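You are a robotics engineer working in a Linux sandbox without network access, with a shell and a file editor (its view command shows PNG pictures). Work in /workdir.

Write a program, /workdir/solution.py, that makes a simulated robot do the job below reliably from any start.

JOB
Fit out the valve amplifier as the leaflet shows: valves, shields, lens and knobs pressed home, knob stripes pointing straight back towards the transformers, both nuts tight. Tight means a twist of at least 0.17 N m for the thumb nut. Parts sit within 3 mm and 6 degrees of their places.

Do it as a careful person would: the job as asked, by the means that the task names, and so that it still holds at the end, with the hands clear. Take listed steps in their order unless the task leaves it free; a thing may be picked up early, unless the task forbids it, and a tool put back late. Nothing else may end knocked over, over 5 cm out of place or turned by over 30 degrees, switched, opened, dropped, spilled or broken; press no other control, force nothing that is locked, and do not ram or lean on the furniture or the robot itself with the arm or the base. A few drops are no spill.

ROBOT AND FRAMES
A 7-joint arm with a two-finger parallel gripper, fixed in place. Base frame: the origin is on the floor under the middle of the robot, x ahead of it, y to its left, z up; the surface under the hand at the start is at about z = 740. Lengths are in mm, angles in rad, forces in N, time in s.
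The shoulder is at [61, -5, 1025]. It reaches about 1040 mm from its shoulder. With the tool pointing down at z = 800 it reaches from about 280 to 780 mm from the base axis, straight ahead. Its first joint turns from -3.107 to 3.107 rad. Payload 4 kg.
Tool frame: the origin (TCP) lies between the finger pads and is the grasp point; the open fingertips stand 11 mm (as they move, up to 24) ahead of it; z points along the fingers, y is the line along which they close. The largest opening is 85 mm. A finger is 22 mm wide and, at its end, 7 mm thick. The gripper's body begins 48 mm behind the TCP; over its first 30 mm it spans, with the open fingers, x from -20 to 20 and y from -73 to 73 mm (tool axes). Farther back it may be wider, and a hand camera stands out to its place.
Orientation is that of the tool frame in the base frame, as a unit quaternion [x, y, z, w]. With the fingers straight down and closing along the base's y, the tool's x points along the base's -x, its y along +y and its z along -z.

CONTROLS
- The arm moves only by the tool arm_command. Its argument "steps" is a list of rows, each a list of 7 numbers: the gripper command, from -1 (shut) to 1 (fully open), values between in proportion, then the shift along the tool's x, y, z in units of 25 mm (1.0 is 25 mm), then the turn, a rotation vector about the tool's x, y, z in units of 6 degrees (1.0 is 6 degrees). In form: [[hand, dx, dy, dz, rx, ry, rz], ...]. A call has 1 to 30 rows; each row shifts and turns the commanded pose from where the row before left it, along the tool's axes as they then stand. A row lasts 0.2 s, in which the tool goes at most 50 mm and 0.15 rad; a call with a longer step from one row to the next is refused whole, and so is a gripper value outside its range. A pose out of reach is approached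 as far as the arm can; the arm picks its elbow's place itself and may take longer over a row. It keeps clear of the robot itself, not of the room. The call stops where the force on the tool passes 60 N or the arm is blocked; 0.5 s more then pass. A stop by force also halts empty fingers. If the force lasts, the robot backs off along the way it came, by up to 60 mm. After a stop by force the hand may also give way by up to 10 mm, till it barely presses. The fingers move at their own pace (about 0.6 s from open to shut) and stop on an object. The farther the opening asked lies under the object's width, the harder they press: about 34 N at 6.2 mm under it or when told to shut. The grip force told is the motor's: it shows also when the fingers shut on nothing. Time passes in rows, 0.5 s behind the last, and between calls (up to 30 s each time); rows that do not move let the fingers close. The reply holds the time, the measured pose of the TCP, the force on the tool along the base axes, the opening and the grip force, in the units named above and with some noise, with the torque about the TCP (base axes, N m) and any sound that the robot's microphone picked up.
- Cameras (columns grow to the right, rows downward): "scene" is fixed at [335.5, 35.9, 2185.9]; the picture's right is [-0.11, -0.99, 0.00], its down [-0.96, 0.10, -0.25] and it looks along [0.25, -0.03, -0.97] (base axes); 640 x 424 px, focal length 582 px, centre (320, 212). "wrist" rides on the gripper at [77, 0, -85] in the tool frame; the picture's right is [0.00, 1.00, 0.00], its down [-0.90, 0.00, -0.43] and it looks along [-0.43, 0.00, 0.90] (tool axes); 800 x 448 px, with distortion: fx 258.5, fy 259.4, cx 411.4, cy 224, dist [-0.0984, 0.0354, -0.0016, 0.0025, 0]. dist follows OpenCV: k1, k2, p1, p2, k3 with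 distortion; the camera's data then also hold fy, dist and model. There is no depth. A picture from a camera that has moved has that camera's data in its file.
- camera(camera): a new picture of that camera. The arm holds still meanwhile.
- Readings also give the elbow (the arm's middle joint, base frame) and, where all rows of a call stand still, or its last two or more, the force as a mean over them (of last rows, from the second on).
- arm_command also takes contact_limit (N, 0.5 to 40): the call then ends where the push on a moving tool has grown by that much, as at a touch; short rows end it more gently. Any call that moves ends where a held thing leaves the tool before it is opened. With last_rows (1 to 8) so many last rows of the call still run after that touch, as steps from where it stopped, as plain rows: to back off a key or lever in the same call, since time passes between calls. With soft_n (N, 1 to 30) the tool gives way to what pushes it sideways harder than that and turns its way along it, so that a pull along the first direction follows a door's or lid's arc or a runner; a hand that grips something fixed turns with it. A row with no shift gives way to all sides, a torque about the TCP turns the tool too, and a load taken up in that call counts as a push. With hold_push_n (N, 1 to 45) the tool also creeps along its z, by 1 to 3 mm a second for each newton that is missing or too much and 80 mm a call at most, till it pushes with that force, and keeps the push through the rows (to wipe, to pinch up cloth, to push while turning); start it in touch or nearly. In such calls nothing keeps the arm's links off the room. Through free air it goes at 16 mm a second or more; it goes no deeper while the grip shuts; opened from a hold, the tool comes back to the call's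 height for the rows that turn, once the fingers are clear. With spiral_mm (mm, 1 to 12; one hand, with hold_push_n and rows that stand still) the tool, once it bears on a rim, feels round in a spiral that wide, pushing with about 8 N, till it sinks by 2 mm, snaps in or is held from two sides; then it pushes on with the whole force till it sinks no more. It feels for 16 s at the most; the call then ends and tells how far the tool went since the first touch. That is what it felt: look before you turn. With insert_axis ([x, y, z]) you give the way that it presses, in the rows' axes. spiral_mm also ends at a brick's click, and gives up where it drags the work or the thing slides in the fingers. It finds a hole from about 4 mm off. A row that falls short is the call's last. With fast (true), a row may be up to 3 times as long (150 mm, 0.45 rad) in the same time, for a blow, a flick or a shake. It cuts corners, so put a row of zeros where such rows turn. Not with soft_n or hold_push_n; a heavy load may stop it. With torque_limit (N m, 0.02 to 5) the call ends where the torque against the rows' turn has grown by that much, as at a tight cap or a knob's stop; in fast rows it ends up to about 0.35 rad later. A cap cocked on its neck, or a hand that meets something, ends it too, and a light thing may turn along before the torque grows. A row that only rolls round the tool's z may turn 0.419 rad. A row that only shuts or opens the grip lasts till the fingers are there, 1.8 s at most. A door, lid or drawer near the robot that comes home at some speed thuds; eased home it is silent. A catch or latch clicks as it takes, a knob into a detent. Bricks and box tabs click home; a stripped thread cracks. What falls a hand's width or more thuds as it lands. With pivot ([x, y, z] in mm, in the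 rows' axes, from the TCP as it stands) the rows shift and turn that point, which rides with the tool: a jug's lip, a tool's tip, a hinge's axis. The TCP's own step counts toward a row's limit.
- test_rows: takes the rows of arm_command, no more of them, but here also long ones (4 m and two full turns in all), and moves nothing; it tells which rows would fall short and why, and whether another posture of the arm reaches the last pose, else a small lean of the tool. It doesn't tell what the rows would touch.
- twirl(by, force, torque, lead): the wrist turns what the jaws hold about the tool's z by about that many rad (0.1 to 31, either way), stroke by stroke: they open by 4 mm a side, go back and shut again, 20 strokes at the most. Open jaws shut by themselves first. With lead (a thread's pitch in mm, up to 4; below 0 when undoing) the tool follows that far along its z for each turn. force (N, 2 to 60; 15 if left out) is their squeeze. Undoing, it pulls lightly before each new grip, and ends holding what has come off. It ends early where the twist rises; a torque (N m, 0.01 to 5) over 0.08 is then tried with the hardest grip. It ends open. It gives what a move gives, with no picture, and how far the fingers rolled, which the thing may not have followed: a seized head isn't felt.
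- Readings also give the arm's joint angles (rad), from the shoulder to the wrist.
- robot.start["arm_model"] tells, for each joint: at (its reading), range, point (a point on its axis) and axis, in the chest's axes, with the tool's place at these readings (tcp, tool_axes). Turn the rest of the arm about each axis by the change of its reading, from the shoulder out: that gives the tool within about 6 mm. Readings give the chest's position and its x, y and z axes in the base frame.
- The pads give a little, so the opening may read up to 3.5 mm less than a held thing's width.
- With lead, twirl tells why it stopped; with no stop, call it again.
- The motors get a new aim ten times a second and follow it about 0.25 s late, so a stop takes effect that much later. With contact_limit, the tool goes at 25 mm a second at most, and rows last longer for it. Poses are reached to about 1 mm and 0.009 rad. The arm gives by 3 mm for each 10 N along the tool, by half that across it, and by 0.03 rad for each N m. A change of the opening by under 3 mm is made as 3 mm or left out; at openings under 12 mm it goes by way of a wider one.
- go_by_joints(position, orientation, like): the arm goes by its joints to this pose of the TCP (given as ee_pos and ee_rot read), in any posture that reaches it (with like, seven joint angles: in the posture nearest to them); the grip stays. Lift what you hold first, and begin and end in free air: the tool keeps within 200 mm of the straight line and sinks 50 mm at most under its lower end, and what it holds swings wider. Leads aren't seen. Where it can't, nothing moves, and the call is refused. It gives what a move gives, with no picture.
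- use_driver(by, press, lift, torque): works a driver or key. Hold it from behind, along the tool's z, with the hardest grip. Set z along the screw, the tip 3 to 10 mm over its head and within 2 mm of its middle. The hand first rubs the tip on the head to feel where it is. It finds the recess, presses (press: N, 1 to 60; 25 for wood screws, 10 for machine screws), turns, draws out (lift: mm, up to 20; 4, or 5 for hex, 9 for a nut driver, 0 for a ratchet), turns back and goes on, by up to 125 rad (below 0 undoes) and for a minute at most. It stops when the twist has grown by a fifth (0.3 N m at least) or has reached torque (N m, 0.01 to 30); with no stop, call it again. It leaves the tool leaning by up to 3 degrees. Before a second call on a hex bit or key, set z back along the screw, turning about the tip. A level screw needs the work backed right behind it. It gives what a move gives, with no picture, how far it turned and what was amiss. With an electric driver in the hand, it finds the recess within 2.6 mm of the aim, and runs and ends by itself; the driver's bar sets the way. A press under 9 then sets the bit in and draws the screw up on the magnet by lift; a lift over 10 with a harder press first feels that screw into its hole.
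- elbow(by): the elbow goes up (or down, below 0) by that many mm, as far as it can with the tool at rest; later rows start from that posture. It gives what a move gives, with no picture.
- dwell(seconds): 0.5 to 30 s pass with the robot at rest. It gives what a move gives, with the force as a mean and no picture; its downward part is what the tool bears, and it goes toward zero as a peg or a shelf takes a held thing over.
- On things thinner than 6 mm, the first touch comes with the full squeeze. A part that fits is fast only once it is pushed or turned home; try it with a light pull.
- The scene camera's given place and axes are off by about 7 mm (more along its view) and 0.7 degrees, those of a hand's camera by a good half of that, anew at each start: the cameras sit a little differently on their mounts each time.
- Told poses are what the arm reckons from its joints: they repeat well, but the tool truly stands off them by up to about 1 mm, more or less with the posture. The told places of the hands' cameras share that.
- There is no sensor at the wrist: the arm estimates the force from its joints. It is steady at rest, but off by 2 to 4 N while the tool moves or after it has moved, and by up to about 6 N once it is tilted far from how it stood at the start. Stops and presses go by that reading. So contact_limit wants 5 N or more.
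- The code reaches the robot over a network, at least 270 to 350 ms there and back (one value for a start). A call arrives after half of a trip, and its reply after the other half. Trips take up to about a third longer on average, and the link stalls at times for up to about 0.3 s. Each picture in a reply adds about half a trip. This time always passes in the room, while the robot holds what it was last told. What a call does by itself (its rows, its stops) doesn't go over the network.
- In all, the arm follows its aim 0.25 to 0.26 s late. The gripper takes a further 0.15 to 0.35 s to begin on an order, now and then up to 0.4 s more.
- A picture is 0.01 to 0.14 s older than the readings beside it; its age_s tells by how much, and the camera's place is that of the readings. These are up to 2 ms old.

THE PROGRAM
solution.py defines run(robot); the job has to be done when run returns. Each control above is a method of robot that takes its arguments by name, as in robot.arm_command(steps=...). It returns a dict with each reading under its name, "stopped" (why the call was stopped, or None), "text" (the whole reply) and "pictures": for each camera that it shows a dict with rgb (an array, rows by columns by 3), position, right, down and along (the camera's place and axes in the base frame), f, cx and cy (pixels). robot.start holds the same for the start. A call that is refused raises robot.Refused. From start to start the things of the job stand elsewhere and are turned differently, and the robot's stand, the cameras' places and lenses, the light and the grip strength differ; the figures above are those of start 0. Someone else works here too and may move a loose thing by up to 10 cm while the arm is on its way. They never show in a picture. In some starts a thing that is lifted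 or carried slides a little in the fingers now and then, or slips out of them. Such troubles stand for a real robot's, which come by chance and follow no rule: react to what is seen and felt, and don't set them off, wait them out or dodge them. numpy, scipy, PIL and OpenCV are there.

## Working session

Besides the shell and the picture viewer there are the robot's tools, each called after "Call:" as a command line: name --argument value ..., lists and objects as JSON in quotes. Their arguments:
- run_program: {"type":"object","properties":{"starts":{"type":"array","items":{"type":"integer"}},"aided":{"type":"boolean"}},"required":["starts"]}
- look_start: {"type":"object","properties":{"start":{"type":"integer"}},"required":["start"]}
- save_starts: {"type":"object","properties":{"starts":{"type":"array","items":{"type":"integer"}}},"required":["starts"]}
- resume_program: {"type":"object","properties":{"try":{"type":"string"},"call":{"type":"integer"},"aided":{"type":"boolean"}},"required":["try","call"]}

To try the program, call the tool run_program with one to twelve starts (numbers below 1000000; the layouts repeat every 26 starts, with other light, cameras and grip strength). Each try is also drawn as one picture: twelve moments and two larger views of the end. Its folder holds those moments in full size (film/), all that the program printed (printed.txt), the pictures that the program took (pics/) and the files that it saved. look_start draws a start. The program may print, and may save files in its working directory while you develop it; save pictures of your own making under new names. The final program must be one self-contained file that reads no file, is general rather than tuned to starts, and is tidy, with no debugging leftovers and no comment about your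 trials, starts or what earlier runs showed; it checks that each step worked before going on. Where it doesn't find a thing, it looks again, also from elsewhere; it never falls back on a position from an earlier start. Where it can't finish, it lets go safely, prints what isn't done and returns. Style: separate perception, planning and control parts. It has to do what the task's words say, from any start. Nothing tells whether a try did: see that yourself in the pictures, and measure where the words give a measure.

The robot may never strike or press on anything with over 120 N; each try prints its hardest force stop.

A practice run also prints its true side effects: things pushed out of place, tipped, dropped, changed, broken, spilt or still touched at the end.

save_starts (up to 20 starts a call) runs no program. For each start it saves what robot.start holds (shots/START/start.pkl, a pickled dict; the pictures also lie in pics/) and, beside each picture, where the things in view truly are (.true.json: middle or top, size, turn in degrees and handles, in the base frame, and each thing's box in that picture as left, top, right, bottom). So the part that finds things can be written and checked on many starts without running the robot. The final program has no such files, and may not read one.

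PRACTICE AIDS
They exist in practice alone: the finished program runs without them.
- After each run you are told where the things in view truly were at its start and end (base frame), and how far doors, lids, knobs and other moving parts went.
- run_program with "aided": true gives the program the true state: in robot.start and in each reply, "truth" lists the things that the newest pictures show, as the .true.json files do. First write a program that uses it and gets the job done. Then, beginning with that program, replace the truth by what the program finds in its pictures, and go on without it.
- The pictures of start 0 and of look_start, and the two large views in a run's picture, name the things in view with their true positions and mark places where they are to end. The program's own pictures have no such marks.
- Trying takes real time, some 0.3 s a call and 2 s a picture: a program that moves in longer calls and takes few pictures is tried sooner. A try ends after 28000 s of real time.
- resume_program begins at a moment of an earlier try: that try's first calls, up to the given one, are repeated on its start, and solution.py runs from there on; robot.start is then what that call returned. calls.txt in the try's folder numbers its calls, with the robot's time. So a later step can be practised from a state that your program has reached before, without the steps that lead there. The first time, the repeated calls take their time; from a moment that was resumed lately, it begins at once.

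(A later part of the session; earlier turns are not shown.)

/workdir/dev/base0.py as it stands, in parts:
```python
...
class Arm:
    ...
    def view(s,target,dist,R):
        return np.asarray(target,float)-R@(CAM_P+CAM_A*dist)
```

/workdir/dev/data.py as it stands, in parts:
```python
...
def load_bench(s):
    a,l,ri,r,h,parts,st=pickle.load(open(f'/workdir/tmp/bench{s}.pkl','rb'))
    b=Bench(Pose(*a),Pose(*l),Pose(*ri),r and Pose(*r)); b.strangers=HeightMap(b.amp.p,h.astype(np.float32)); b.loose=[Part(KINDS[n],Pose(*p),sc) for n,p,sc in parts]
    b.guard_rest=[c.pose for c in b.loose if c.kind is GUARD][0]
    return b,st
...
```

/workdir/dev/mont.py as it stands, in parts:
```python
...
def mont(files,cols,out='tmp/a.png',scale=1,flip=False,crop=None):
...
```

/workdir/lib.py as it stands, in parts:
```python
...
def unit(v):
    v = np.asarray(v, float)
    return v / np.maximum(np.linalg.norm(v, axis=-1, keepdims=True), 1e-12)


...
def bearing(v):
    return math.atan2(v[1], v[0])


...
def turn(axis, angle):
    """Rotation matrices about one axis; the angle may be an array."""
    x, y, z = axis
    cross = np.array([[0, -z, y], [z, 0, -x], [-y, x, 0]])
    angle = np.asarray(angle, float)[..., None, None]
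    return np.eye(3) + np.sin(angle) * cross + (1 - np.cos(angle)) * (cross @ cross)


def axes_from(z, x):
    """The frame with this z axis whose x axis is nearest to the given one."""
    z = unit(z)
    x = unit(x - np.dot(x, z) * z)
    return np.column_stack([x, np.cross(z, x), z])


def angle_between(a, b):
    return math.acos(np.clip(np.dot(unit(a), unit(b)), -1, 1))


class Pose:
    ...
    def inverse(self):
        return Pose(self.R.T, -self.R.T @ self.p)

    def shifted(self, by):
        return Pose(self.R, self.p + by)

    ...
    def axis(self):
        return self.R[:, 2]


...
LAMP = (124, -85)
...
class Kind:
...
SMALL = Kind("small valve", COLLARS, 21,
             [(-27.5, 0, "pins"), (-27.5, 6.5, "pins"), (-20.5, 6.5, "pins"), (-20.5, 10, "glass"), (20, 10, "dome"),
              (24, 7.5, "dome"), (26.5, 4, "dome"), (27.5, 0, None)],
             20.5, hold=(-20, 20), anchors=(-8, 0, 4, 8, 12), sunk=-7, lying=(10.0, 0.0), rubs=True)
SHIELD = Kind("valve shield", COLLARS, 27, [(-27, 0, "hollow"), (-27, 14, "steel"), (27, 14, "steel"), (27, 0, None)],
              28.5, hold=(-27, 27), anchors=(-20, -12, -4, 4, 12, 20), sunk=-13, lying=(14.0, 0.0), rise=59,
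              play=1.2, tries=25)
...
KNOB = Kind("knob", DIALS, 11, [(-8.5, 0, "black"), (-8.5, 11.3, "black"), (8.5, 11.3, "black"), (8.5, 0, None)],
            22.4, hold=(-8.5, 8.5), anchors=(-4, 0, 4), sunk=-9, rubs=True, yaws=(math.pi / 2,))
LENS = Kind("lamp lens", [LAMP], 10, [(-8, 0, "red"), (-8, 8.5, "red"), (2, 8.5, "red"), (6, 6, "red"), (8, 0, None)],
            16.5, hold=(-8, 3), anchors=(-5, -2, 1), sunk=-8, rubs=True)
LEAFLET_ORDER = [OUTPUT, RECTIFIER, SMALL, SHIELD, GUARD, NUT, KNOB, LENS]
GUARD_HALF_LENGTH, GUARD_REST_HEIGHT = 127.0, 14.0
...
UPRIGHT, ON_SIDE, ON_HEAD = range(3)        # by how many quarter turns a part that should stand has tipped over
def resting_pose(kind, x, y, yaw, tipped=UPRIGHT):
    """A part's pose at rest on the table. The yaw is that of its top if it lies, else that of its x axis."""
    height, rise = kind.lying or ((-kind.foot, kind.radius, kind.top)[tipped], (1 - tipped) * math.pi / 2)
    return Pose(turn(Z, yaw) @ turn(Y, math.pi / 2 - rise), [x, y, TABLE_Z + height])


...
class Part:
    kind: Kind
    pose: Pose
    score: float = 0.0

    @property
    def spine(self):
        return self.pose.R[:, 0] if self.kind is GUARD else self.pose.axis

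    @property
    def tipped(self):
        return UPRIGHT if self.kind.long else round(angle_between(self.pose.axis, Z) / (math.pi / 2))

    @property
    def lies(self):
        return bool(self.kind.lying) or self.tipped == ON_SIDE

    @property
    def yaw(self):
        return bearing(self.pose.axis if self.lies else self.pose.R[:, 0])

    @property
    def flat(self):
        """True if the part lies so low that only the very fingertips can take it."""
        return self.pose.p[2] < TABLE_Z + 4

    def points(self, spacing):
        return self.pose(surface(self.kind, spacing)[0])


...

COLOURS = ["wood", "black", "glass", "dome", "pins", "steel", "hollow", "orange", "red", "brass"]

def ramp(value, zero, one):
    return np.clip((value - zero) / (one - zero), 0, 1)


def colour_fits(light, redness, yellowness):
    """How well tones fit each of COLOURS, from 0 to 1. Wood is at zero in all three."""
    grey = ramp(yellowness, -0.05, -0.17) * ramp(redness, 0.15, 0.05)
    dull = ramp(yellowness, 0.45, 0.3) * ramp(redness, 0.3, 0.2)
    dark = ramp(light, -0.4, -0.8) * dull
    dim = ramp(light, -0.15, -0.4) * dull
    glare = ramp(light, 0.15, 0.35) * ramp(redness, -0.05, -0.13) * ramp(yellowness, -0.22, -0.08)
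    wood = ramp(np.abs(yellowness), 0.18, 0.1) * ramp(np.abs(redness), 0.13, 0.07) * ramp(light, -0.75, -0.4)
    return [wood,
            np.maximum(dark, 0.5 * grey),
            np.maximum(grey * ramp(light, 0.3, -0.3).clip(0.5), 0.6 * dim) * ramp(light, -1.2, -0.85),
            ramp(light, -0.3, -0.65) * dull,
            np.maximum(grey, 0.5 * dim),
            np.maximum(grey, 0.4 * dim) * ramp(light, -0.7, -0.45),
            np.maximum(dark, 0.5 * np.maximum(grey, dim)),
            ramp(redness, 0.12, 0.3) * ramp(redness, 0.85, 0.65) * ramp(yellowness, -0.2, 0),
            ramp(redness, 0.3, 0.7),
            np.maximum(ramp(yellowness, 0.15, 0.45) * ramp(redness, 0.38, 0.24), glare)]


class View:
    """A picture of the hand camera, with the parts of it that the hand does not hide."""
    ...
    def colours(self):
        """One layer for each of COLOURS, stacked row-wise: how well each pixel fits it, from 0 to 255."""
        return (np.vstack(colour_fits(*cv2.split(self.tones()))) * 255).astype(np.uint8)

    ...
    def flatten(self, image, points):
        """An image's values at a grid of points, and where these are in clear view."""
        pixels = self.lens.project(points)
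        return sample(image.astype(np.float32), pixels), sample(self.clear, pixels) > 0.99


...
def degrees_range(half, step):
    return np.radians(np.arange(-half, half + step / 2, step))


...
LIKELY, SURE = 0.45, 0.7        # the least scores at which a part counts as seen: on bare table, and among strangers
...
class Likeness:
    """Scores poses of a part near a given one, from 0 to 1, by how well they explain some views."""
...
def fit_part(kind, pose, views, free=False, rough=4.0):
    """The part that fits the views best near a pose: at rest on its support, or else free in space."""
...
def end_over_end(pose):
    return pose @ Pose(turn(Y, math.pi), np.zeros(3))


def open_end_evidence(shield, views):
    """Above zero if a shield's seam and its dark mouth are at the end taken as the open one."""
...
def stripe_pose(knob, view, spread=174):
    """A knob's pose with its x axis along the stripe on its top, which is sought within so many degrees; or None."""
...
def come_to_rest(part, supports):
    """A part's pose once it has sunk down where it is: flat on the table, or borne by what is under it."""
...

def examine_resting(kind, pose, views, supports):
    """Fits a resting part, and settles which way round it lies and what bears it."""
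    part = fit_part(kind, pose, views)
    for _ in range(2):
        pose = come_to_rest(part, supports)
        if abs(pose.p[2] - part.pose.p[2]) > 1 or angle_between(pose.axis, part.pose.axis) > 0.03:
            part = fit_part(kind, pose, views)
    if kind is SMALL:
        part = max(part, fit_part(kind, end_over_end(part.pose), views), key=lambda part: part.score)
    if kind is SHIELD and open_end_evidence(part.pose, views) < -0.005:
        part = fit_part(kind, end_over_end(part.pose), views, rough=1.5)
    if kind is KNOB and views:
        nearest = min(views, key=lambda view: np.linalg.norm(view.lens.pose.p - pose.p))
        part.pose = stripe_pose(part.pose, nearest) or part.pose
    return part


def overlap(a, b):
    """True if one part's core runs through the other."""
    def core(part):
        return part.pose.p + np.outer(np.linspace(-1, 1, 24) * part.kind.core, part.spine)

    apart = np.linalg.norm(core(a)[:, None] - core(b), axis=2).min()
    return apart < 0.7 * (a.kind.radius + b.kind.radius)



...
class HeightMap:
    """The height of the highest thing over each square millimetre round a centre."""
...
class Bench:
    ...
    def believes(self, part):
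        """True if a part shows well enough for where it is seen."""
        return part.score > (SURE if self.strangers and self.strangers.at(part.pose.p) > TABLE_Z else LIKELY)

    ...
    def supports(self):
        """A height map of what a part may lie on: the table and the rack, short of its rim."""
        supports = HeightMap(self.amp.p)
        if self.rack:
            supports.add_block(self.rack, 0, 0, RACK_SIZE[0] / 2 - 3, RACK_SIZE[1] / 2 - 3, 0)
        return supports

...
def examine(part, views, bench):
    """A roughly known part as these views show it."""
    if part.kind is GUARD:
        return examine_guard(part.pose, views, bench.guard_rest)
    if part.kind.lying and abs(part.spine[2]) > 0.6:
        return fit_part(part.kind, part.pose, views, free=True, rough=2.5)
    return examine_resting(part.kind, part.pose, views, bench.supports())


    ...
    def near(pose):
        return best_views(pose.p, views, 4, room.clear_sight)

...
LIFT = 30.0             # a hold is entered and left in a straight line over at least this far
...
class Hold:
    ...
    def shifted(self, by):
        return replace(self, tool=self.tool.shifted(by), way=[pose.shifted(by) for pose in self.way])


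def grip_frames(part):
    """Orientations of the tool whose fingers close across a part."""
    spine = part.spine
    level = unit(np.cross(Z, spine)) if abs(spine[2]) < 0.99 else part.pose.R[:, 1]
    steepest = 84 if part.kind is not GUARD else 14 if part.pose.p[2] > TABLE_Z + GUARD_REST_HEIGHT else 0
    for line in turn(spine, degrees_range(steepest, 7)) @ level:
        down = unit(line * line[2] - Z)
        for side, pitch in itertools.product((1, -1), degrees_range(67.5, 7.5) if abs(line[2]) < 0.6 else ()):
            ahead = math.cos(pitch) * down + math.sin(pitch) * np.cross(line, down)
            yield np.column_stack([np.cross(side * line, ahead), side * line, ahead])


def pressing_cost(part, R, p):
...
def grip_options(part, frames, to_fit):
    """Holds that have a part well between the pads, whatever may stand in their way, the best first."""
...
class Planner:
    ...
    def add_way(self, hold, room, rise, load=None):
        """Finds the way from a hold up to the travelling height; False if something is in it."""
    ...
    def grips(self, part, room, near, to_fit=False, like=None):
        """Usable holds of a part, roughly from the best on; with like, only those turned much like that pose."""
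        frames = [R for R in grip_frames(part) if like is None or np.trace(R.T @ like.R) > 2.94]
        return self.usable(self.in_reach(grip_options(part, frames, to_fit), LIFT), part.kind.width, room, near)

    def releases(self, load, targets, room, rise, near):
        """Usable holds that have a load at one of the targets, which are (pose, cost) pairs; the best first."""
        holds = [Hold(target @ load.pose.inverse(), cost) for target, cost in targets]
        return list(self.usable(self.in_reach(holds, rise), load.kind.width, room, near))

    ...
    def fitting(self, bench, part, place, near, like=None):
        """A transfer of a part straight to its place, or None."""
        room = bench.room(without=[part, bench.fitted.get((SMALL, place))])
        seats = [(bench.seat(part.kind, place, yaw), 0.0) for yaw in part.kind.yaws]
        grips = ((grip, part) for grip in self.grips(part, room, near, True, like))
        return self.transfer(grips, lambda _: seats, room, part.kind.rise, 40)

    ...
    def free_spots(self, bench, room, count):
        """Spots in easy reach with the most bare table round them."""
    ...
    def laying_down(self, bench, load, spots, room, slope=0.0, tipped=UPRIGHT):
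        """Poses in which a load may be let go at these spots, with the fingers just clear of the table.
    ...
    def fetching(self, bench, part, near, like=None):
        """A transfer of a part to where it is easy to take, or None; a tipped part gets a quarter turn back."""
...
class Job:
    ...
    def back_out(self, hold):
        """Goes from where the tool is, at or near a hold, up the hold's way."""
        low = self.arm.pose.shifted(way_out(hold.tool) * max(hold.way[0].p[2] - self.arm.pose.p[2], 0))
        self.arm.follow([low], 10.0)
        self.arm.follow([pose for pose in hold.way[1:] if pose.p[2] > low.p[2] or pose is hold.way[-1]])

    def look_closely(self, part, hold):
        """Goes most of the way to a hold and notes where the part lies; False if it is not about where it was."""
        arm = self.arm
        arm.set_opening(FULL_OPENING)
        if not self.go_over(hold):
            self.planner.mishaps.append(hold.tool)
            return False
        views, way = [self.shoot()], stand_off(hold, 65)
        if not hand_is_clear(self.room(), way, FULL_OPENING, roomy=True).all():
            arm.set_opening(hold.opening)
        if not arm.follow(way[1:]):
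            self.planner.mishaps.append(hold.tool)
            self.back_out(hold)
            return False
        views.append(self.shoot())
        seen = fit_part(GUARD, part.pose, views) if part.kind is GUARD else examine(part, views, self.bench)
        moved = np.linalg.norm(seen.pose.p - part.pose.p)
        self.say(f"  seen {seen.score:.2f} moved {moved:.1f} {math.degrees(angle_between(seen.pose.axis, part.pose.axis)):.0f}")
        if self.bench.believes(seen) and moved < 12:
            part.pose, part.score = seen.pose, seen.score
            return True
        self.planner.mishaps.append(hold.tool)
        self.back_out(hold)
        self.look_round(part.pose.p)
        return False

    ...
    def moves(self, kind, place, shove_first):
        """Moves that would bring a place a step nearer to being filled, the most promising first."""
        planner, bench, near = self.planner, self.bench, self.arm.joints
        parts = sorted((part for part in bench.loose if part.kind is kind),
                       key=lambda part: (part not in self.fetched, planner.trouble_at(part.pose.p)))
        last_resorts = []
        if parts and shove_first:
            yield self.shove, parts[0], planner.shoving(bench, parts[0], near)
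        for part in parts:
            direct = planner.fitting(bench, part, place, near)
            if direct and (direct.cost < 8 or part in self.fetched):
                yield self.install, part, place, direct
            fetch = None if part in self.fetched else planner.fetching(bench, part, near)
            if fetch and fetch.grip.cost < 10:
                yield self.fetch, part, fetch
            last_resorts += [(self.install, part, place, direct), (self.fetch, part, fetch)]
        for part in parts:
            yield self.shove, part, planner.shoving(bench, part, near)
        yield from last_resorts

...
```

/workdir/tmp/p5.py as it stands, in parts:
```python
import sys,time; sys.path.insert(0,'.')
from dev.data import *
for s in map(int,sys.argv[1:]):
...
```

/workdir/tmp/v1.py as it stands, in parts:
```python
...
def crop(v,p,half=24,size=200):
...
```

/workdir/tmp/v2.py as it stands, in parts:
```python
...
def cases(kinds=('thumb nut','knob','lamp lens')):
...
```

View /workdir/tmp/a1.png

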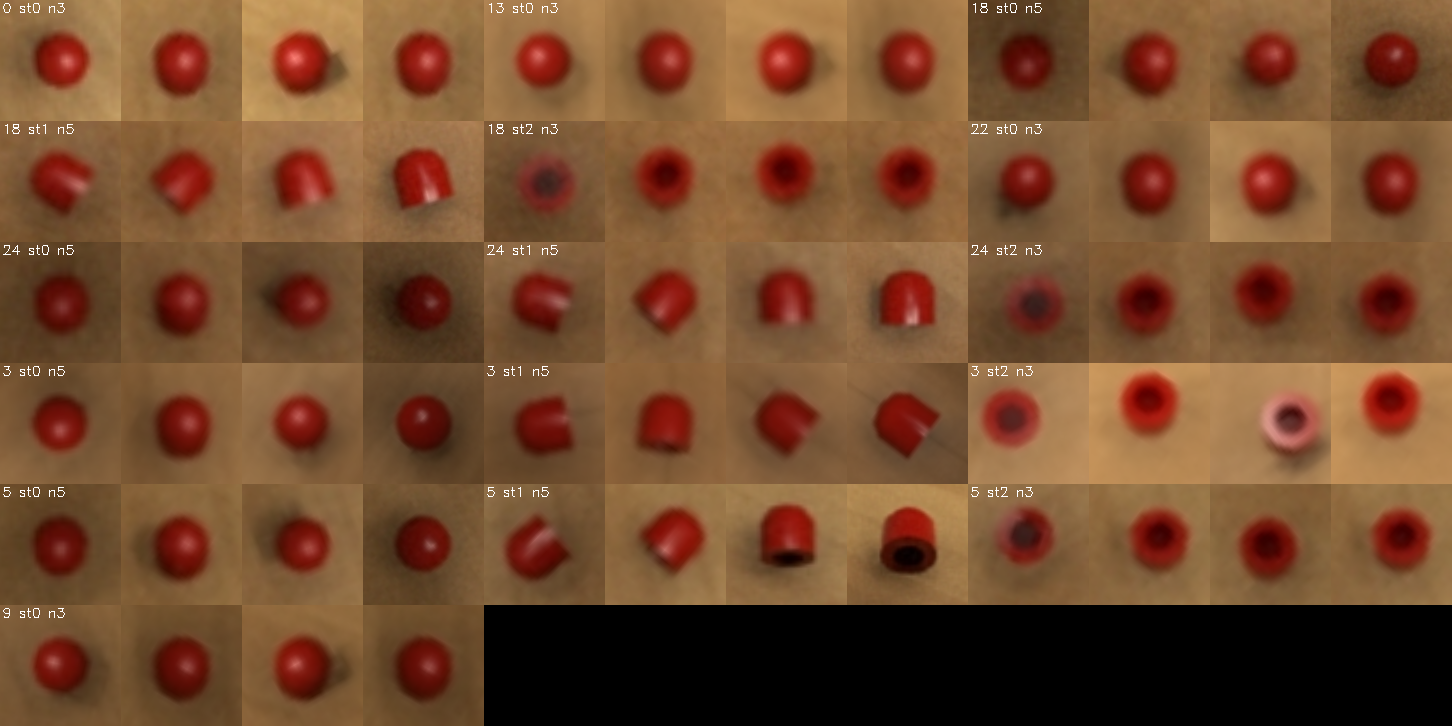

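View /workdir/tmp/a2.png

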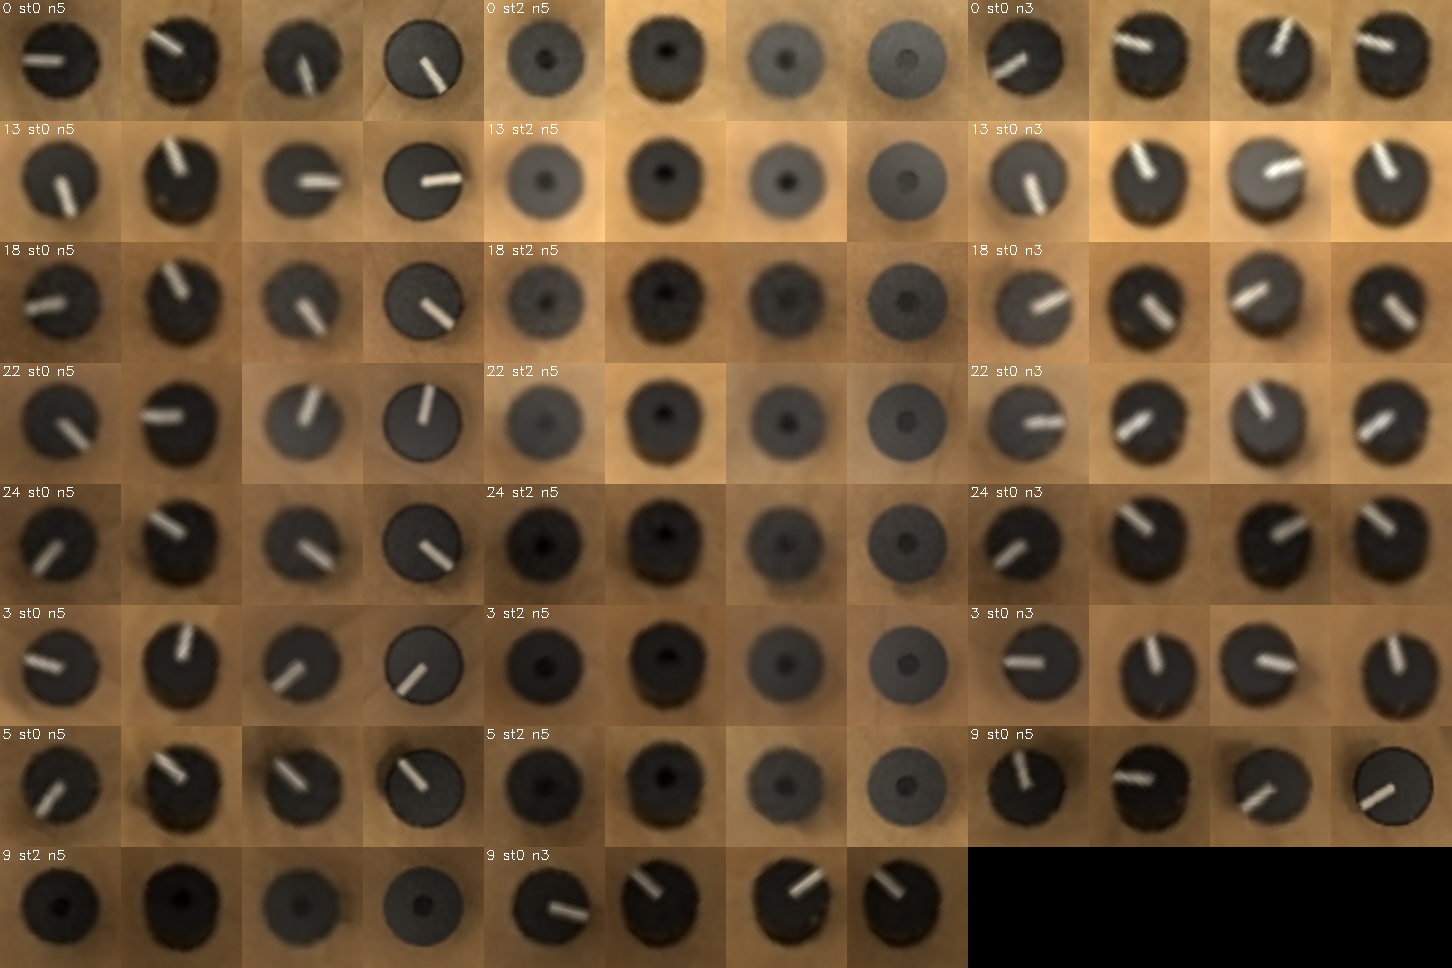

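```bash
cd /workdir; python - <<'E'
from dev.ed import sub
p='b2_parts.py'
sub(p,'''def examine_resting(kind, pose, views, supports):
    """Fits a resting part, and settles which way round it lies and what bears it."""
    part = fit_part(kind, pose, views)
    for _ in range(2):
        pose = come_to_rest(part, supports)
        if abs(pose.p[2] - part.pose.p[2]) > 1 or angle_between(pose.axis, part.pose.axis) > 0.03:
            part = fit_part(kind, pose, views)
    if kind is SMALL:
        part = max(part, fit_part(kind, end_over_end(part.pose), views), key=lambda part: part.score)
    if kind is SHIELD and open_end_evidence(part.pose, views) < -0.005:
        part = fit_part(kind, end_over_end(part.pose), views, rough=1.5)
    if kind is KNOB and views:
        nearest = min(views, key=lambda view: np.linalg.norm(view.lens.pose.p - pose.p))
        part.pose = stripe_pose(part.pose, nearest) or part.pose
    return part
''','''def fit_resting(kind, pose, views, supports):
    """Fits a part on whatever bears it."""
    part = fit_part(kind, pose, views)
    for _ in range(2):
        pose = come_to_rest(part, supports)
        if abs(pose.p[2] - part.pose.p[2]) > 1 or angle_between(pose.axis, part.pose.axis) > 0.03:
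            part = fit_part(kind, pose, views)
    return part


def examine_lying(kind, pose, views, supports):
    """Fits a valve or a shield, and settles which way round it lies."""
    part = fit_resting(kind, pose, views, supports)
    if kind is SMALL:
        part = max(part, fit_part(kind, end_over_end(part.pose), views), key=lambda part: part.score)
    if kind is SHIELD and open_end_evidence(part.pose, views) < -0.005:
        part = fit_part(kind, end_over_end(part.pose), views, rough=1.5)
    return part


def bore_evidence(part, views):
    """How much darker a standing part's upper face is in its middle than farther out, as a logarithm."""
    rings = part.pose.p + part.kind.top * Z + np.multiply.outer([1.2, 6.5], turn(Z, degrees_range(170, 20))[..., 0])
    middle, outer = np.log(np.mean([view.flatten(view.rgb[..., 0], rings)[0] for view in views], axis=0) + 8)
    return np.median(outer) - middle.mean()


def examine_standing(known, views, supports):
    """Fits a nut, a knob or the lens, which may have fallen on its side or on its head.

    Of a part on its side the outline hardly tells the top, so that stays at the end where it was thought to be.
    """
    kind = known.kind
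    part = fit_resting(kind, resting_pose(kind, *known.pose.p[:2], known.yaw), views, supports)
    if part.score < LIKELY / 2:
        return part
    sides = [come_to_rest(Part(kind, resting_pose(kind, *part.pose.p[:2], known.yaw + angle, ON_SIDE)), supports)
             for angle in degrees_range(60, 30)]
    fallen = fit_part(kind, max(sides, key=lambda pose: Likeness(kind, pose, views)([pose])[0]), views, rough=3.0)
    part.note = (part.score, fallen.score, bore_evidence(part, views))
    fallen.note = part.note
    if fallen.score > part.score + 0.0:
        return fallen
    if bore_evidence(part, views) > 0.06:
        part.pose = end_over_end(part.pose)
    elif kind is KNOB:
        nearest = min(views, key=lambda view: np.linalg.norm(view.lens.pose.p - part.pose.p))
        part.pose = stripe_pose(part.pose, nearest) or part.pose
    return part
''')
p='b3_room.py'
sub(p,'''    if part.kind.lying and abs(part.spine[2]) > 0.6:
        return fit_part(part.kind, part.pose, views, free=True, rough=2.5)
    return examine_resting(part.kind, part.pose, views, bench.supports())
''','''    if not part.kind.lying:
        return examine_standing(part, views, bench.supports())
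    if abs(part.spine[2]) > 0.6:
        return fit_part(part.kind, part.pose, views, free=True, rough=2.5)
    return examine_lying(part.kind, part.pose, views, bench.supports())
''')
E
dev/build.sh lib.py; cat > tmp/v3.py <<'E'
import sys,glob,time; sys.path.insert(0,'.')
from dev.data import *
from tmp.v2 import cases
import collections
res=collections.defaultdict(list); sup=HeightMap(np.array([600,0,0])); rng=np.random.default_rng(0); t0=time.time(); n=0
for s,k,state,pose,views in cases():
    for tag,vs in (('over',views[:3]),('close',views[-2:])):
        if tag=='close' and len(views)<5: continue
        known=Part(k,resting_pose(k,*(pose.p[:2]+rng.uniform(-2,2,2)),rng.uniform(-3,3)))
        p=examine_standing(known,vs,sup); n+=1
        a,b,e=p.note
        ang=math.degrees(math.asin(abs(np.cross(p.pose.axis,pose.axis)[2]))) if state==1 else 0
        res[k.name,state,tag].append((b-a,e,max(a,b),ang,s))
print((time.time()-t0)/n)
for key,v in sorted(res.items()):
    a=np.array([x[:4] for x in v]); print(key,len(v),'side-up %.2f..%.2f'%(a[:,0].min(),a[:,0].max()),'bore %.2f..%.2f'%(a[:,1].min(),a[:,1].max()),'score %.2f..%.2f'%(a[:,2].min(),a[:,2].max()),'ang',np.sort(a[:,3])[-3:].round() if key[1]==1 else '')
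E
OMP_NUM_THREADS=1 python tmp/v3.py
```

```text
0.1808667646958524
('knob', 0, 'close') 8 side-up -0.10..-0.06 bore -0.86..-0.51 score 0.52..0.80 ang 
('knob', 0, 'over') 15 side-up -0.10..-0.06 bore -1.02..-0.55 score 0.70..0.88 ang 
('knob', 1, 'close') 16 side-up -0.11..0.23 bore -0.45..0.29 score 0.77..0.94 ang [ 0.  1. 54.]
('knob', 1, 'over') 16 side-up 0.05..0.09 bore -0.40..-0.05 score 0.86..0.90 ang [2. 2. 2.]
('knob', 2, 'close') 8 side-up -0.09..-0.05 bore 0.35..0.52 score 0.51..0.70 ang 
('knob', 2, 'over') 8 side-up -0.11..-0.06 bore 0.58..0.95 score 0.71..0.92 ang 
('lamp lens', 0, 'close') 4 side-up -0.05..-0.03 bore -0.27..-0.23 score 0.71..0.77 ang 
('lamp lens', 0, 'over') 8 side-up -0.05..-0.01 bore -0.19..-0.11 score 0.68..0.73 ang 
('lamp lens', 1, 'close') 4 side-up -0.01..0.03 bore -0.17..0.01 score 0.69..0.81 ang [ 1. 81. 87.]
('lamp lens', 1, 'over') 4 side-up 0.01..0.04 bore -0.18..-0.13 score 0.61..0.67 ang [ 3. 76. 84.]
('lamp lens', 2, 'over') 4 side-up -0.00..0.02 bore 0.48..0.60 score 0.48..0.60 ang 
('thumb nut', 0, 'close') 8 side-up -0.28..-0.19 bore -0.01..0.00 score 0.75..0.93 ang 
('thumb nut', 0, 'over') 13 side-up -0.24..-0.19 bore -0.01..0.02 score 0.84..0.90 ang 
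('thumb nut', 1, 'close') 10 side-up 0.13..0.22 bore -0.71..-0.04 score 0.64..0.86 ang [ 1.  1. 29.]
('thumb nut', 1, 'over') 12 side-up 0.12..0.17 bore -0.56..-0.21 score 0.67..0.81 ang [1. 1. 1.]
('thumb nut', 2, 'close') 5 side-up -0.19..-0.03 bore 0.03..0.69 score 0.53..0.86 ang 
('thumb nut', 2, 'over') 6 side-up -0.20..-0.14 bore 0.41..0.85 score 0.59..0.84 ang 
```

```bash
cd /workdir; cat > tmp/v4.py <<'E'
import sys,glob,time; sys.path.insert(0,'.')
from dev.data import *
from tmp.v2 import cases
from tmp.v1 import crop
sup=HeightMap(np.array([600,0,0])); ims=[]
def outline(im,v,part,half):
    eye=v.lens.pose.p; p=part.pose.p; R=axes_from(eye-p,np.cross(Z,eye-p)+1e-6*X); D=np.linalg.norm(eye-p)
    q=(part.points(.7)-p)@R; q=q[:,:2]*D/(D-q[:,2:]); px=(q*[1,-1]/half+1)*im.shape[0]/2
    cv2.polylines(im,[cv2.convexHull(px.round().astype(np.int32))],True,(0,255,0),1)
for s,k,state,pose,views in cases():
    if len(views)<5: continue
    vs=views[-2:]
    if k is LENS and state<2:
        part=fit_part(k,resting_pose(k,*pose.p[:2],bearing(pose.axis)+math.pi*0,state),vs)
        if state: part=max(part,fit_part(k,end_over_end(part.pose),vs),key=lambda p:p.score)
        im=crop(vs[1],part.pose.p,16,240); outline(im,vs[1],part,16); ims.append(im)
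        v=vs[1]; c=View(dict(v.picture,rgb=np.dstack([v.colours[8*448:9*448],v.colours[:448],v.colours[:448]*0])),85,np.zeros(6)); c.lens=v.lens; ims.append(crop(c,part.pose.p,16,240))
    elif k is not LENS:
        p=examine_standing(Part(k,resting_pose(k,*pose.p[:2],0)),vs,sup); a,b,e=p.note
        if (state==1 and (b-a<.03 or abs(np.cross(p.pose.axis,pose.axis)[2])>.2)) or (state==2 and e<.2):
            for v in vs: im=crop(v,p.pose.p,24,240); outline(im,v,p,24); cv2.putText(im,f'{s} {state} {a:.2f} {b:.2f} {e:.2f}',(2,12),0,.45,(255,255,255),1); ims.append(im)
mont(ims,6)
E
OMP_NUM_THREADS=1 python tmp/v4.py
```

```text
(no output)
```

View /workdir/tmp/a.png

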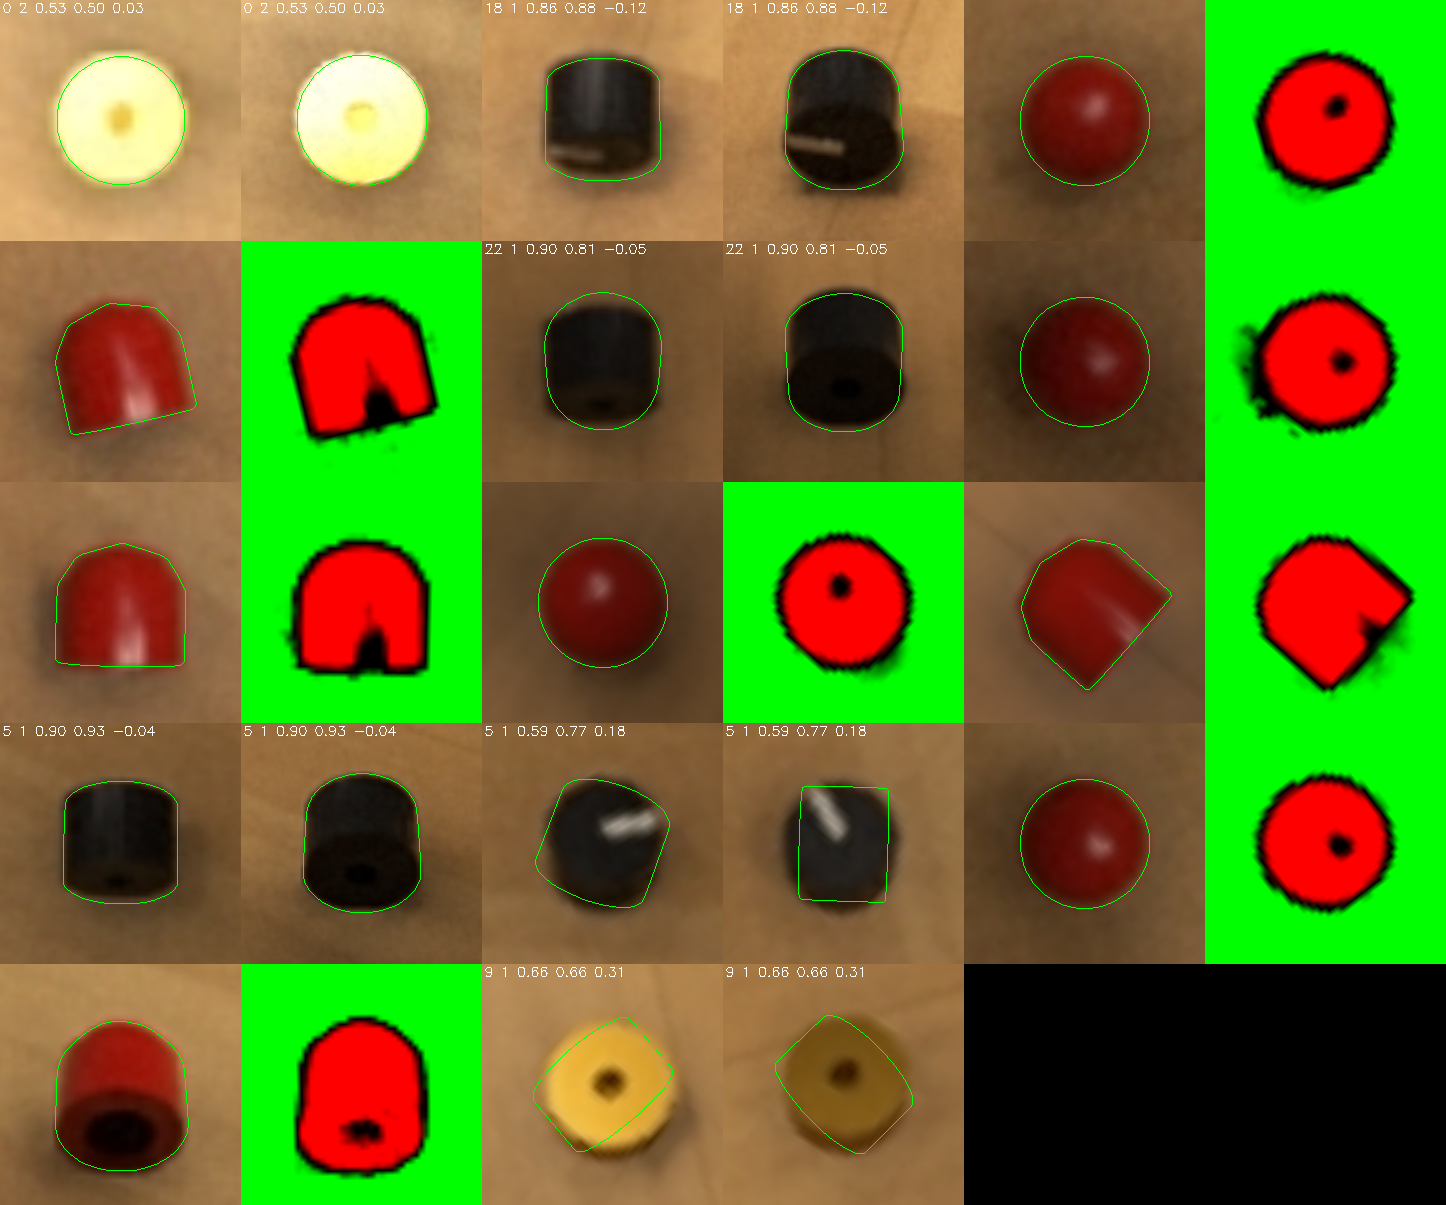

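```bash
cd /workdir; python - <<'E'
import re
from dev.ed import sub
p='src/b2_parts.py'; s=open(p).read()
a=s.index('def bore_evidence'); b=s.index('def overlap')
s=s[:a]+'''def bore_evidence(part, views):
    """How much darker a standing part's upper face is in its middle than farther out, as a logarithm."""
    rings = part.pose.p + part.kind.top * Z + np.multiply.outer([1.2, 6.5], turn(Z, degrees_range(170, 20))[..., 0])
    middle, outer = np.mean([np.log(view.flatten(view.rgb, rings)[0] + 8) for view in views], axis=(0, 3))
    return np.median(outer) - middle.mean()


def examine_standing(known, views, supports):
    """Fits a nut, a knob or the lens, which may have fallen on its side or on its head.

    Some views hardly tell whether it lies, or which end is its top; then what was known of it decides.
    """
    kind = known.kind

    def fit(near, tipped, yaws=(0,)):
        poses = [come_to_rest(Part(kind, resting_pose(kind, *near.pose.p[:2], known.yaw + yaw, tipped)), supports)
                 for yaw in yaws]
        return fit_resting(kind, max(poses, key=lambda pose: Likeness(kind, pose, views)([pose])[0]), views, supports)

    standing = fit(known, UPRIGHT)
    if standing.score < LIKELY / 2:
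        return standing
    lying = fit(standing, ON_SIDE, degrees_range(180, 30)[1:])
    standing = max(standing, fit(lying, UPRIGHT), key=lambda part: part.score)
    lying.note = standing.note = (standing.score, lying.score, bore_evidence(standing, views))
    if bore_evidence(standing, views) > 0.08 and standing.score > lying.score - 0.03:
        return replace(standing, pose=end_over_end(standing.pose))
    if lying.score > standing.score + (-0.04 if known.lies else 0.01):
        return replace(lying, pose=end_over_end(lying.pose)) if lying.pose.axis @ known.pose.axis < -0.5 else lying
    if kind is KNOB:
        nearest = min(views, key=lambda view: np.linalg.norm(view.lens.pose.p - standing.pose.p))
        standing.pose = stripe_pose(standing.pose, nearest) or standing.pose
    return standing


'''+s[b:]
open(p,'w').write(s)
sub('a3_parts.py',"    score: float = 0.0\n","    score: float = 0.0\n    note: tuple = None\n")
sub('b3_room.py',"return examine_standing(part, views, bench.supports())","return examine_standing(part, views, bench.supports())")
E
dev/build.sh lib.py; cat > tmp/v3.py <<'E'
import sys,glob,time; sys.path.insert(0,'.')
from dev.data import *
from tmp.v2 import cases
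import collections
res=collections.defaultdict(list); sup=HeightMap(np.array([600,0,0])); rng=np.random.default_rng(0); t0=time.time(); n=0
for s,k,state,pose,views in cases():
    if len(views)>5: views=views[:5]
    for tag,vs in (('over',views[:3]),('close',views[-2:]),('prior',views[-2:])):
        if tag!='over' and len(views)<5: continue
        known=Part(k,resting_pose(k,*(pose.p[:2]+rng.uniform(-2,2,2)),rng.uniform(-3,3)))
        if tag=='prior':
            if state!=1: continue
            known=Part(k,pose.shifted([*rng.uniform(-2,2,2),0]))
        p=examine_standing(known,vs,sup); n+=1
        a,b,e=p.note
        ang=math.degrees(math.asin(abs(np.cross(p.pose.axis,pose.axis)[2]))) if state==1 else 0
        res[k.name,state,tag].append((b-a,e,max(a,b),ang,p.tipped!=state))
print((time.time()-t0)/n)
for key,v in sorted(res.items()):
    a=np.array(v); print(key,len(v),'side-up %.2f..%.2f'%(a[:,0].min(),a[:,0].max()),'bore %.2f..%.2f'%(a[:,1].min(),a[:,1].max()),'score %.2f..%.2f'%(a[:,2].min(),a[:,2].max()),'wrong',a[:,4].sum(),np.sort(a[:,3])[-3:].round() if key[1]==1 else '')
E
OMP_NUM_THREADS=1 python tmp/v3.py
```

```text
0.1832972292127556
('knob', 0, 'close') 8 side-up -0.11..-0.06 bore -0.87..-0.49 score 0.52..0.80 wrong 0.0 
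('knob', 0, 'over') 15 side-up -0.11..-0.06 bore -1.02..-0.56 score 0.70..0.88 wrong 0.0 
('knob', 1, 'close') 16 side-up 0.02..0.11 bore -0.49..-0.06 score 0.81..0.94 wrong 0.0 [0. 0. 0.]
('knob', 1, 'over') 16 side-up 0.05..0.09 bore -0.42..-0.13 score 0.86..0.90 wrong 0.0 [2. 2. 2.]
('knob', 1, 'prior') 16 side-up 0.02..0.11 bore -0.49..-0.06 score 0.81..0.94 wrong 0.0 [0. 1. 1.]
('knob', 2, 'close') 8 side-up -0.09..-0.05 bore 0.34..0.56 score 0.51..0.70 wrong 0.0 
('knob', 2, 'over') 8 side-up -0.11..-0.05 bore 0.66..1.03 score 0.71..0.92 wrong 0.0 
('lamp lens', 0, 'close') 4 side-up -0.05..-0.03 bore -0.60..-0.42 score 0.71..0.77 wrong 0.0 
('lamp lens', 0, 'over') 8 side-up -0.04..-0.00 bore -0.26..0.12 score 0.68..0.73 wrong 2.0 
('lamp lens', 1, 'close') 4 side-up -0.01..0.04 bore -0.42..0.42 score 0.71..0.81 wrong 1.0 [0. 2. 4.]
('lamp lens', 1, 'over') 4 side-up 0.02..0.04 bore -0.41..-0.06 score 0.63..0.69 wrong 0.0 [ 1.  2. 77.]
('lamp lens', 1, 'prior') 4 side-up -0.01..0.04 bore -0.41..0.41 score 0.71..0.81 wrong 1.0 [0. 1. 3.]
('lamp lens', 2, 'over') 4 side-up -0.00..0.03 bore 0.68..0.77 score 0.48..0.62 wrong 1.0 
('thumb nut', 0, 'close') 8 side-up -0.29..-0.19 bore -0.02..0.01 score 0.75..0.93 wrong 0.0 
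('thumb nut', 0, 'over') 13 side-up -0.23..-0.19 bore -0.01..0.02 score 0.84..0.90 wrong 0.0 
('thumb nut', 1, 'close') 10 side-up 0.18..0.24 bore -1.03..-0.47 score 0.72..0.88 wrong 0.0 [0. 0. 4.]
('thumb nut', 1, 'over') 12 side-up 0.12..0.17 bore -0.91..-0.32 score 0.67..0.81 wrong 0.0 [1. 1. 1.]
('thumb nut', 1, 'prior') 10 side-up 0.18..0.24 bore -1.04..-0.45 score 0.72..0.88 wrong 0.0 [0. 0. 1.]
('thumb nut', 2, 'close') 5 side-up -0.18..-0.03 bore 0.24..0.65 score 0.53..0.76 wrong 0.0 
('thumb nut', 2, 'over') 6 side-up -0.21..-0.14 bore 0.62..1.21 score 0.59..0.84 wrong 0.0 
```

```bash
cd /workdir; python - <<'E'
from dev.ed import sub
sub('b2_parts.py','''    if bore_evidence(standing, views) > 0.08 and standing.score > lying.score - 0.03:
        return replace(standing, pose=end_over_end(standing.pose))
    if lying.score > standing.score + (-0.04 if known.lies else 0.01):
        return replace(lying, pose=end_over_end(lying.pose)) if lying.pose.axis @ known.pose.axis < -0.5 else lying
    if kind is KNOB:
''','''    if bore_evidence(standing, views) > 0.18:
        standing = fit(standing, ON_HEAD)
        standing.note = lying.note
    if lying.score > standing.score + (-0.04 if known.lies else 0.01):
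        return replace(lying, pose=end_over_end(lying.pose)) if lying.pose.axis @ known.pose.axis < -0.5 else lying
    if kind is KNOB and not standing.tipped:
''')
sub('a3_parts.py','''LENS = Kind("lamp lens", [LAMP], 10, [(-8, 0, "red"), (-8, 8.5, "red"), (2, 8.5, "red"), (6, 6, "red"), (8, 0, None)],
''','''LENS = Kind("lamp lens", [LAMP], 10,
            [(-8, 0, "bore"), (-8, 4.5, "red"), (-8, 8.5, "red"), (2, 8.5, "red"), (6, 6, "red"), (8, 0, None)],
''')
sub('b1_view.py','"red", "brass"]','"red", "bore", "brass"]')
sub('b1_view.py','''            ramp(redness, 0.3, 0.7),
''','''            ramp(redness, 0.3, 0.7),
            np.maximum(ramp(redness, 0.3, 0.7), ramp(light, -0.3, -0.6)),
''')
sub('c2_plan.py','''    for line in turn(spine, degrees_range(steepest, 7)) @ level:
        down = unit(line * line[2] - Z)
        for side, pitch in itertools.product((1, -1), degrees_range(67.5, 7.5) if abs(line[2]) < 0.6 else ()):
            ahead = math.cos(pitch) * down + math.sin(pitch) * np.cross(line, down)
            yield np.column_stack([np.cross(side * line, ahead), side * line, ahead])
''','''    for line in turn(spine, degrees_range(steepest, 7)) @ level:
        down = unit(line * line[2] - Z)
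        for side, pitch in itertools.product((1, -1), degrees_range(67.5, 7.5) if abs(line[2]) < 0.6 else ()):
            ahead = math.cos(pitch) * down + math.sin(pitch) * np.cross(line, down)
            if not part.tipped or angle_between(ahead, -spine) < part.tipped * math.pi / 2 - 0.5:
                yield np.column_stack([np.cross(side * line, ahead), side * line, ahead])
''')
sub('c2_plan.py','''    """Orientations of the tool whose fingers close across a part."""
''','''    """Orientations of the tool whose fingers close across a part; for a tipped one, those that can turn it back."""
''')
sub('e_job.py','''            direct = planner.fitting(bench, part, place, near)
''','''            direct = None if part.tipped else planner.fitting(bench, part, place, near)
''')
sub('e_job.py','''            fetch = None if part in self.fetched else planner.fetching(bench, part, near)
''','''            fetch = planner.fetching(bench, part, near) if part.tipped or part not in self.fetched else None
''')
sub('e_job.py','''        if self.bench.believes(seen) and moved < 12:
            part.pose, part.score = seen.pose, seen.score
            return True
''','''        if self.bench.believes(seen) and moved < 12:
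            as_thought, part.pose, part.score = seen.tipped == part.tipped, seen.pose, seen.score
            if not as_thought:
                self.back_out(hold)
            return as_thought
''')
E
dev/build.sh lib.py; export OMP_NUM_THREADS=1; python tmp/v3.py | grep -v " wrong 0.0 $" ;  python tmp/p5.py 22 16 0 3 5 13 9| grep lens
```

```text
0.1854229959029725
('knob', 1, 'close') 16 side-up 0.02..0.11 bore -0.49..-0.06 score 0.81..0.94 wrong 0.0 [0. 0. 0.]
('knob', 1, 'over') 16 side-up 0.05..0.09 bore -0.42..-0.13 score 0.86..0.90 wrong 0.0 [2. 2. 2.]
('knob', 1, 'prior') 16 side-up 0.02..0.11 bore -0.49..-0.06 score 0.81..0.94 wrong 0.0 [0. 1. 1.]
('lamp lens', 1, 'close') 4 side-up 0.01..0.04 bore -0.42..0.42 score 0.71..0.82 wrong 0.0 [ 1.  4. 11.]
('lamp lens', 1, 'over') 4 side-up 0.02..0.05 bore -0.40..-0.06 score 0.64..0.69 wrong 0.0 [ 2.  2. 10.]
('lamp lens', 1, 'prior') 4 side-up 0.02..0.04 bore -0.41..0.41 score 0.71..0.82 wrong 0.0 [ 1.  4. 12.]
('thumb nut', 1, 'close') 10 side-up 0.18..0.24 bore -1.03..-0.47 score 0.72..0.88 wrong 0.0 [0. 0. 4.]
('thumb nut', 1, 'over') 12 side-up 0.12..0.17 bore -0.91..-0.32 score 0.67..0.81 wrong 0.0 [1. 1. 1.]
('thumb nut', 1, 'prior') 10 side-up 0.18..0.24 bore -1.04..-0.45 score 0.72..0.88 wrong 0.0 [0. 0. 1.]
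22 lamp lens [ 627. -369.  748.] | 3.3 2.9 pitch 38u/53 load [-4. -0. 22.] drop 8 0s | 4.4 3.1 pitch 45u/45 load [-6.  0. 20.] drop 10 0s
16 lamp lens [ 567. -700.  748.] | 3.4 2.8 pitch 38u/53 load [-4.  0. 22.] drop 8 0s NONE
0 lamp lens [ 593. -363.  748.] | 3.3 2.9 pitch 38u/53 load [-4.  0. 22.] drop 8 0s | 4.6 3.3 pitch 45u/45 load [-6.  0. 20.] drop 10 0s
3 lamp lens [ 608. -497.  748.] | 3.3 2.9 pitch 38u/53 load [-4.  0. 22.] drop 8 0s | 4.7 3.3 pitch 45u/45 load [-6. -0. 20.] drop 10 0s
5 lamp lens [ 563. -625.  748.] | 3.4 3.1 pitch 38u/53 load [-4.  0. 22.] drop 8 0s | 4.7 3.2 pitch 45u/45 load [-6.  0. 20.] drop 10 0s
13 lamp lens [ 515. -467.  748.] | 3.3 2.9 pitch 38u/52 load [-4. -0. 22.] drop 8 0s | 4.4 3.0 pitch 45u/45 load [-6.  0. 20.] drop 10 0s
9 lamp lens [ 559. -422.  748.] | 3.4 2.9 pitch 38u/52 load [-4.  0. 22.] drop 8 0s | 5.1 3.2 pitch 38u/52 load [-4.  0. 21.] drop 8 0s
```

```bash
cd /workdir; python - <<'E'
from dev.ed import sub
sub('e_job.py','''        if self.bench.believes(seen) and moved < 12:
            as_thought, part.pose, part.score = seen.tipped == part.tipped, seen.pose, seen.score
            if not as_thought:
                self.back_out(hold)
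            return as_thought
        self.planner.mishaps.append(hold.tool)
''','''        if self.bench.believes(seen) and moved < 12:
            tipped, part.pose, part.score = part.tipped, seen.pose, seen.score
            if part.tipped == tipped:
                return True
        self.planner.mishaps.append(hold.tool)
''')
E
dev/build.sh lib.py; cat > tmp/p6.py <<'E'
import sys,time; sys.path.insert(0,'.')
from dev.data import *
b,st=load_bench(16); job=Job(type('R',(),{'start':st})); job.bench=b; pl=job.planner; q=np.array(st['joint angles'])
part=[p for p in b.loose if p.kind is LENS][0]
part.pose=resting_pose(LENS,*part.pose.p[:2],0,ON_HEAD)
pr=pl.fetching(b,part,q); part.pose=pr.release.tool@pr.load.pose; part.pose=come_to_rest(part,b.supports())
print(part.pose.p,part.pose.axis,part.tipped)
room=b.room(without=[part]); fr=list(grip_frames(part)); o=grip_options(part,fr,False); print(len(fr),len(o))
G=list(pl.grips(part,room,q)); print(len(G))
spots=list(pl.free_spots(b,room,2))
for g in G[:30]:
    load=Part(LENS,g.tool.inverse()@part.pose); T=pl.laying_down(b,load,spots,room); R=pl.releases(load,T,room,LIFT,g.posture)
    print(round(g.cost,1),load.pose.p.round(),load.pose.axis.round(2),len(T),T[0][1],len(R),pl.add_way(g,room,LIFT,load))
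E
OMP_NUM_THREADS=1 python tmp/p6.py
```

```text
[ 346.11 -279.48  748.5 ] [0.25 0.97 0.  ] 1
132 148
106
4.3 [-7.  0. 19.] [-0.87  0.   -0.5 ] 24 3.4578838324886534 0 True
4.5 [-4.  0. 21.] [-0.87  0.   -0.5 ] 24 2.5578838324886193 0 True
4.7 [-9.  0. 19.] [-0.87  0.   -0.5 ] 24 3.5999999999999996 0 True
4.7 [-8.  0. 18.] [-0.79  0.   -0.61] 24 3.5999999999999996 7 True
4.8 [-9.  0. 18.] [-0.87  0.   -0.5 ] 24 3.5999999999999996 0 True
4.9 [-6.  0. 20.] [-0.79  0.   -0.61] 24 2.98989395212285 7 True
5.0 [-8.  0. 21.] [-0.87 -0.   -0.5 ] 24 3.4578838324886534 0 True
5.1 [-10.   0.  20.] [-0.87 -0.   -0.5 ] 24 3.5999999999999996 0 True
5.2 [-8.  0. 18.] [-0.71  0.   -0.71] 24 3.5805086527633194 9 True
5.3 [ 7.  0. 19.] [ 0.87 -0.   -0.5 ] 24 3.4578838324886534 7 True
5.4 [-9.  0. 17.] [-0.61  0.   -0.79] 24 3.462960732427746 11 True
5.5 [-8.  0. 17.] [-0.5   0.   -0.87] 24 2.777499074759305 15 True
5.5 [-2. -0. 22.] [-0.87  0.   -0.5 ] 24 1.807883832488619 0 True
5.5 [-9.  0. 14.] [-0.5   0.   -0.87] 24 3.5999999999999996 15 True
5.5 [ 4.  0. 21.] [ 0.87 -0.   -0.5 ] 24 2.5578838324886193 7 True
5.5 [-6.  0. 20.] [-0.71  0.   -0.71] 24 2.680508652763319 9 True
5.5 [-10.   0.  17.] [-0.79  0.   -0.61] 24 3.5999999999999996 0 True
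5.5 [-7.  0. 18.] [-0.61  0.   -0.79] 24 2.852990742864608 11 True
5.6 [-11.   0.  16.] [-0.79  0.   -0.61] 24 3.5999999999999996 0 True
5.6 [-9.  0. 20.] [-0.79 -0.   -0.61] 24 3.5999999999999996 9 True
5.6 [-11.   0.  17.] [-0.87  0.   -0.5 ] 24 3.5999999999999996 0 True
5.6 [-4. -0. 21.] [-0.79  0.   -0.61] 24 2.08989395212285 7 True
5.7 [ 8.  0. 18.] [ 0.79 -0.   -0.61] 24 3.5999999999999996 10 True
5.7 [-7.  0. 18.] [-0.5   0.   -0.87] 24 2.3784609690826755 15 True
5.7 [ 9.  0. 19.] [ 0.87 -0.   -0.5 ] 24 3.5999999999999996 0 True
5.7 [-10.  -0.  16.] [-0.71  0.   -0.71] 24 3.5999999999999996 0 True
5.8 [ 9.  0. 18.] [ 0.87 -0.   -0.5 ] 24 3.5999999999999996 0 True
5.8 [ 6.  0. 20.] [ 0.79 -0.   -0.61] 24 2.98989395212285 10 True
5.9 [-7. -0. 22.] [-0.79 -0.   -0.61] 24 2.8559359667344437 9 True
5.9 [-10.   0.  19.] [-0.71 -0.   -0.71] 24 3.5805086527633194 9 True
```

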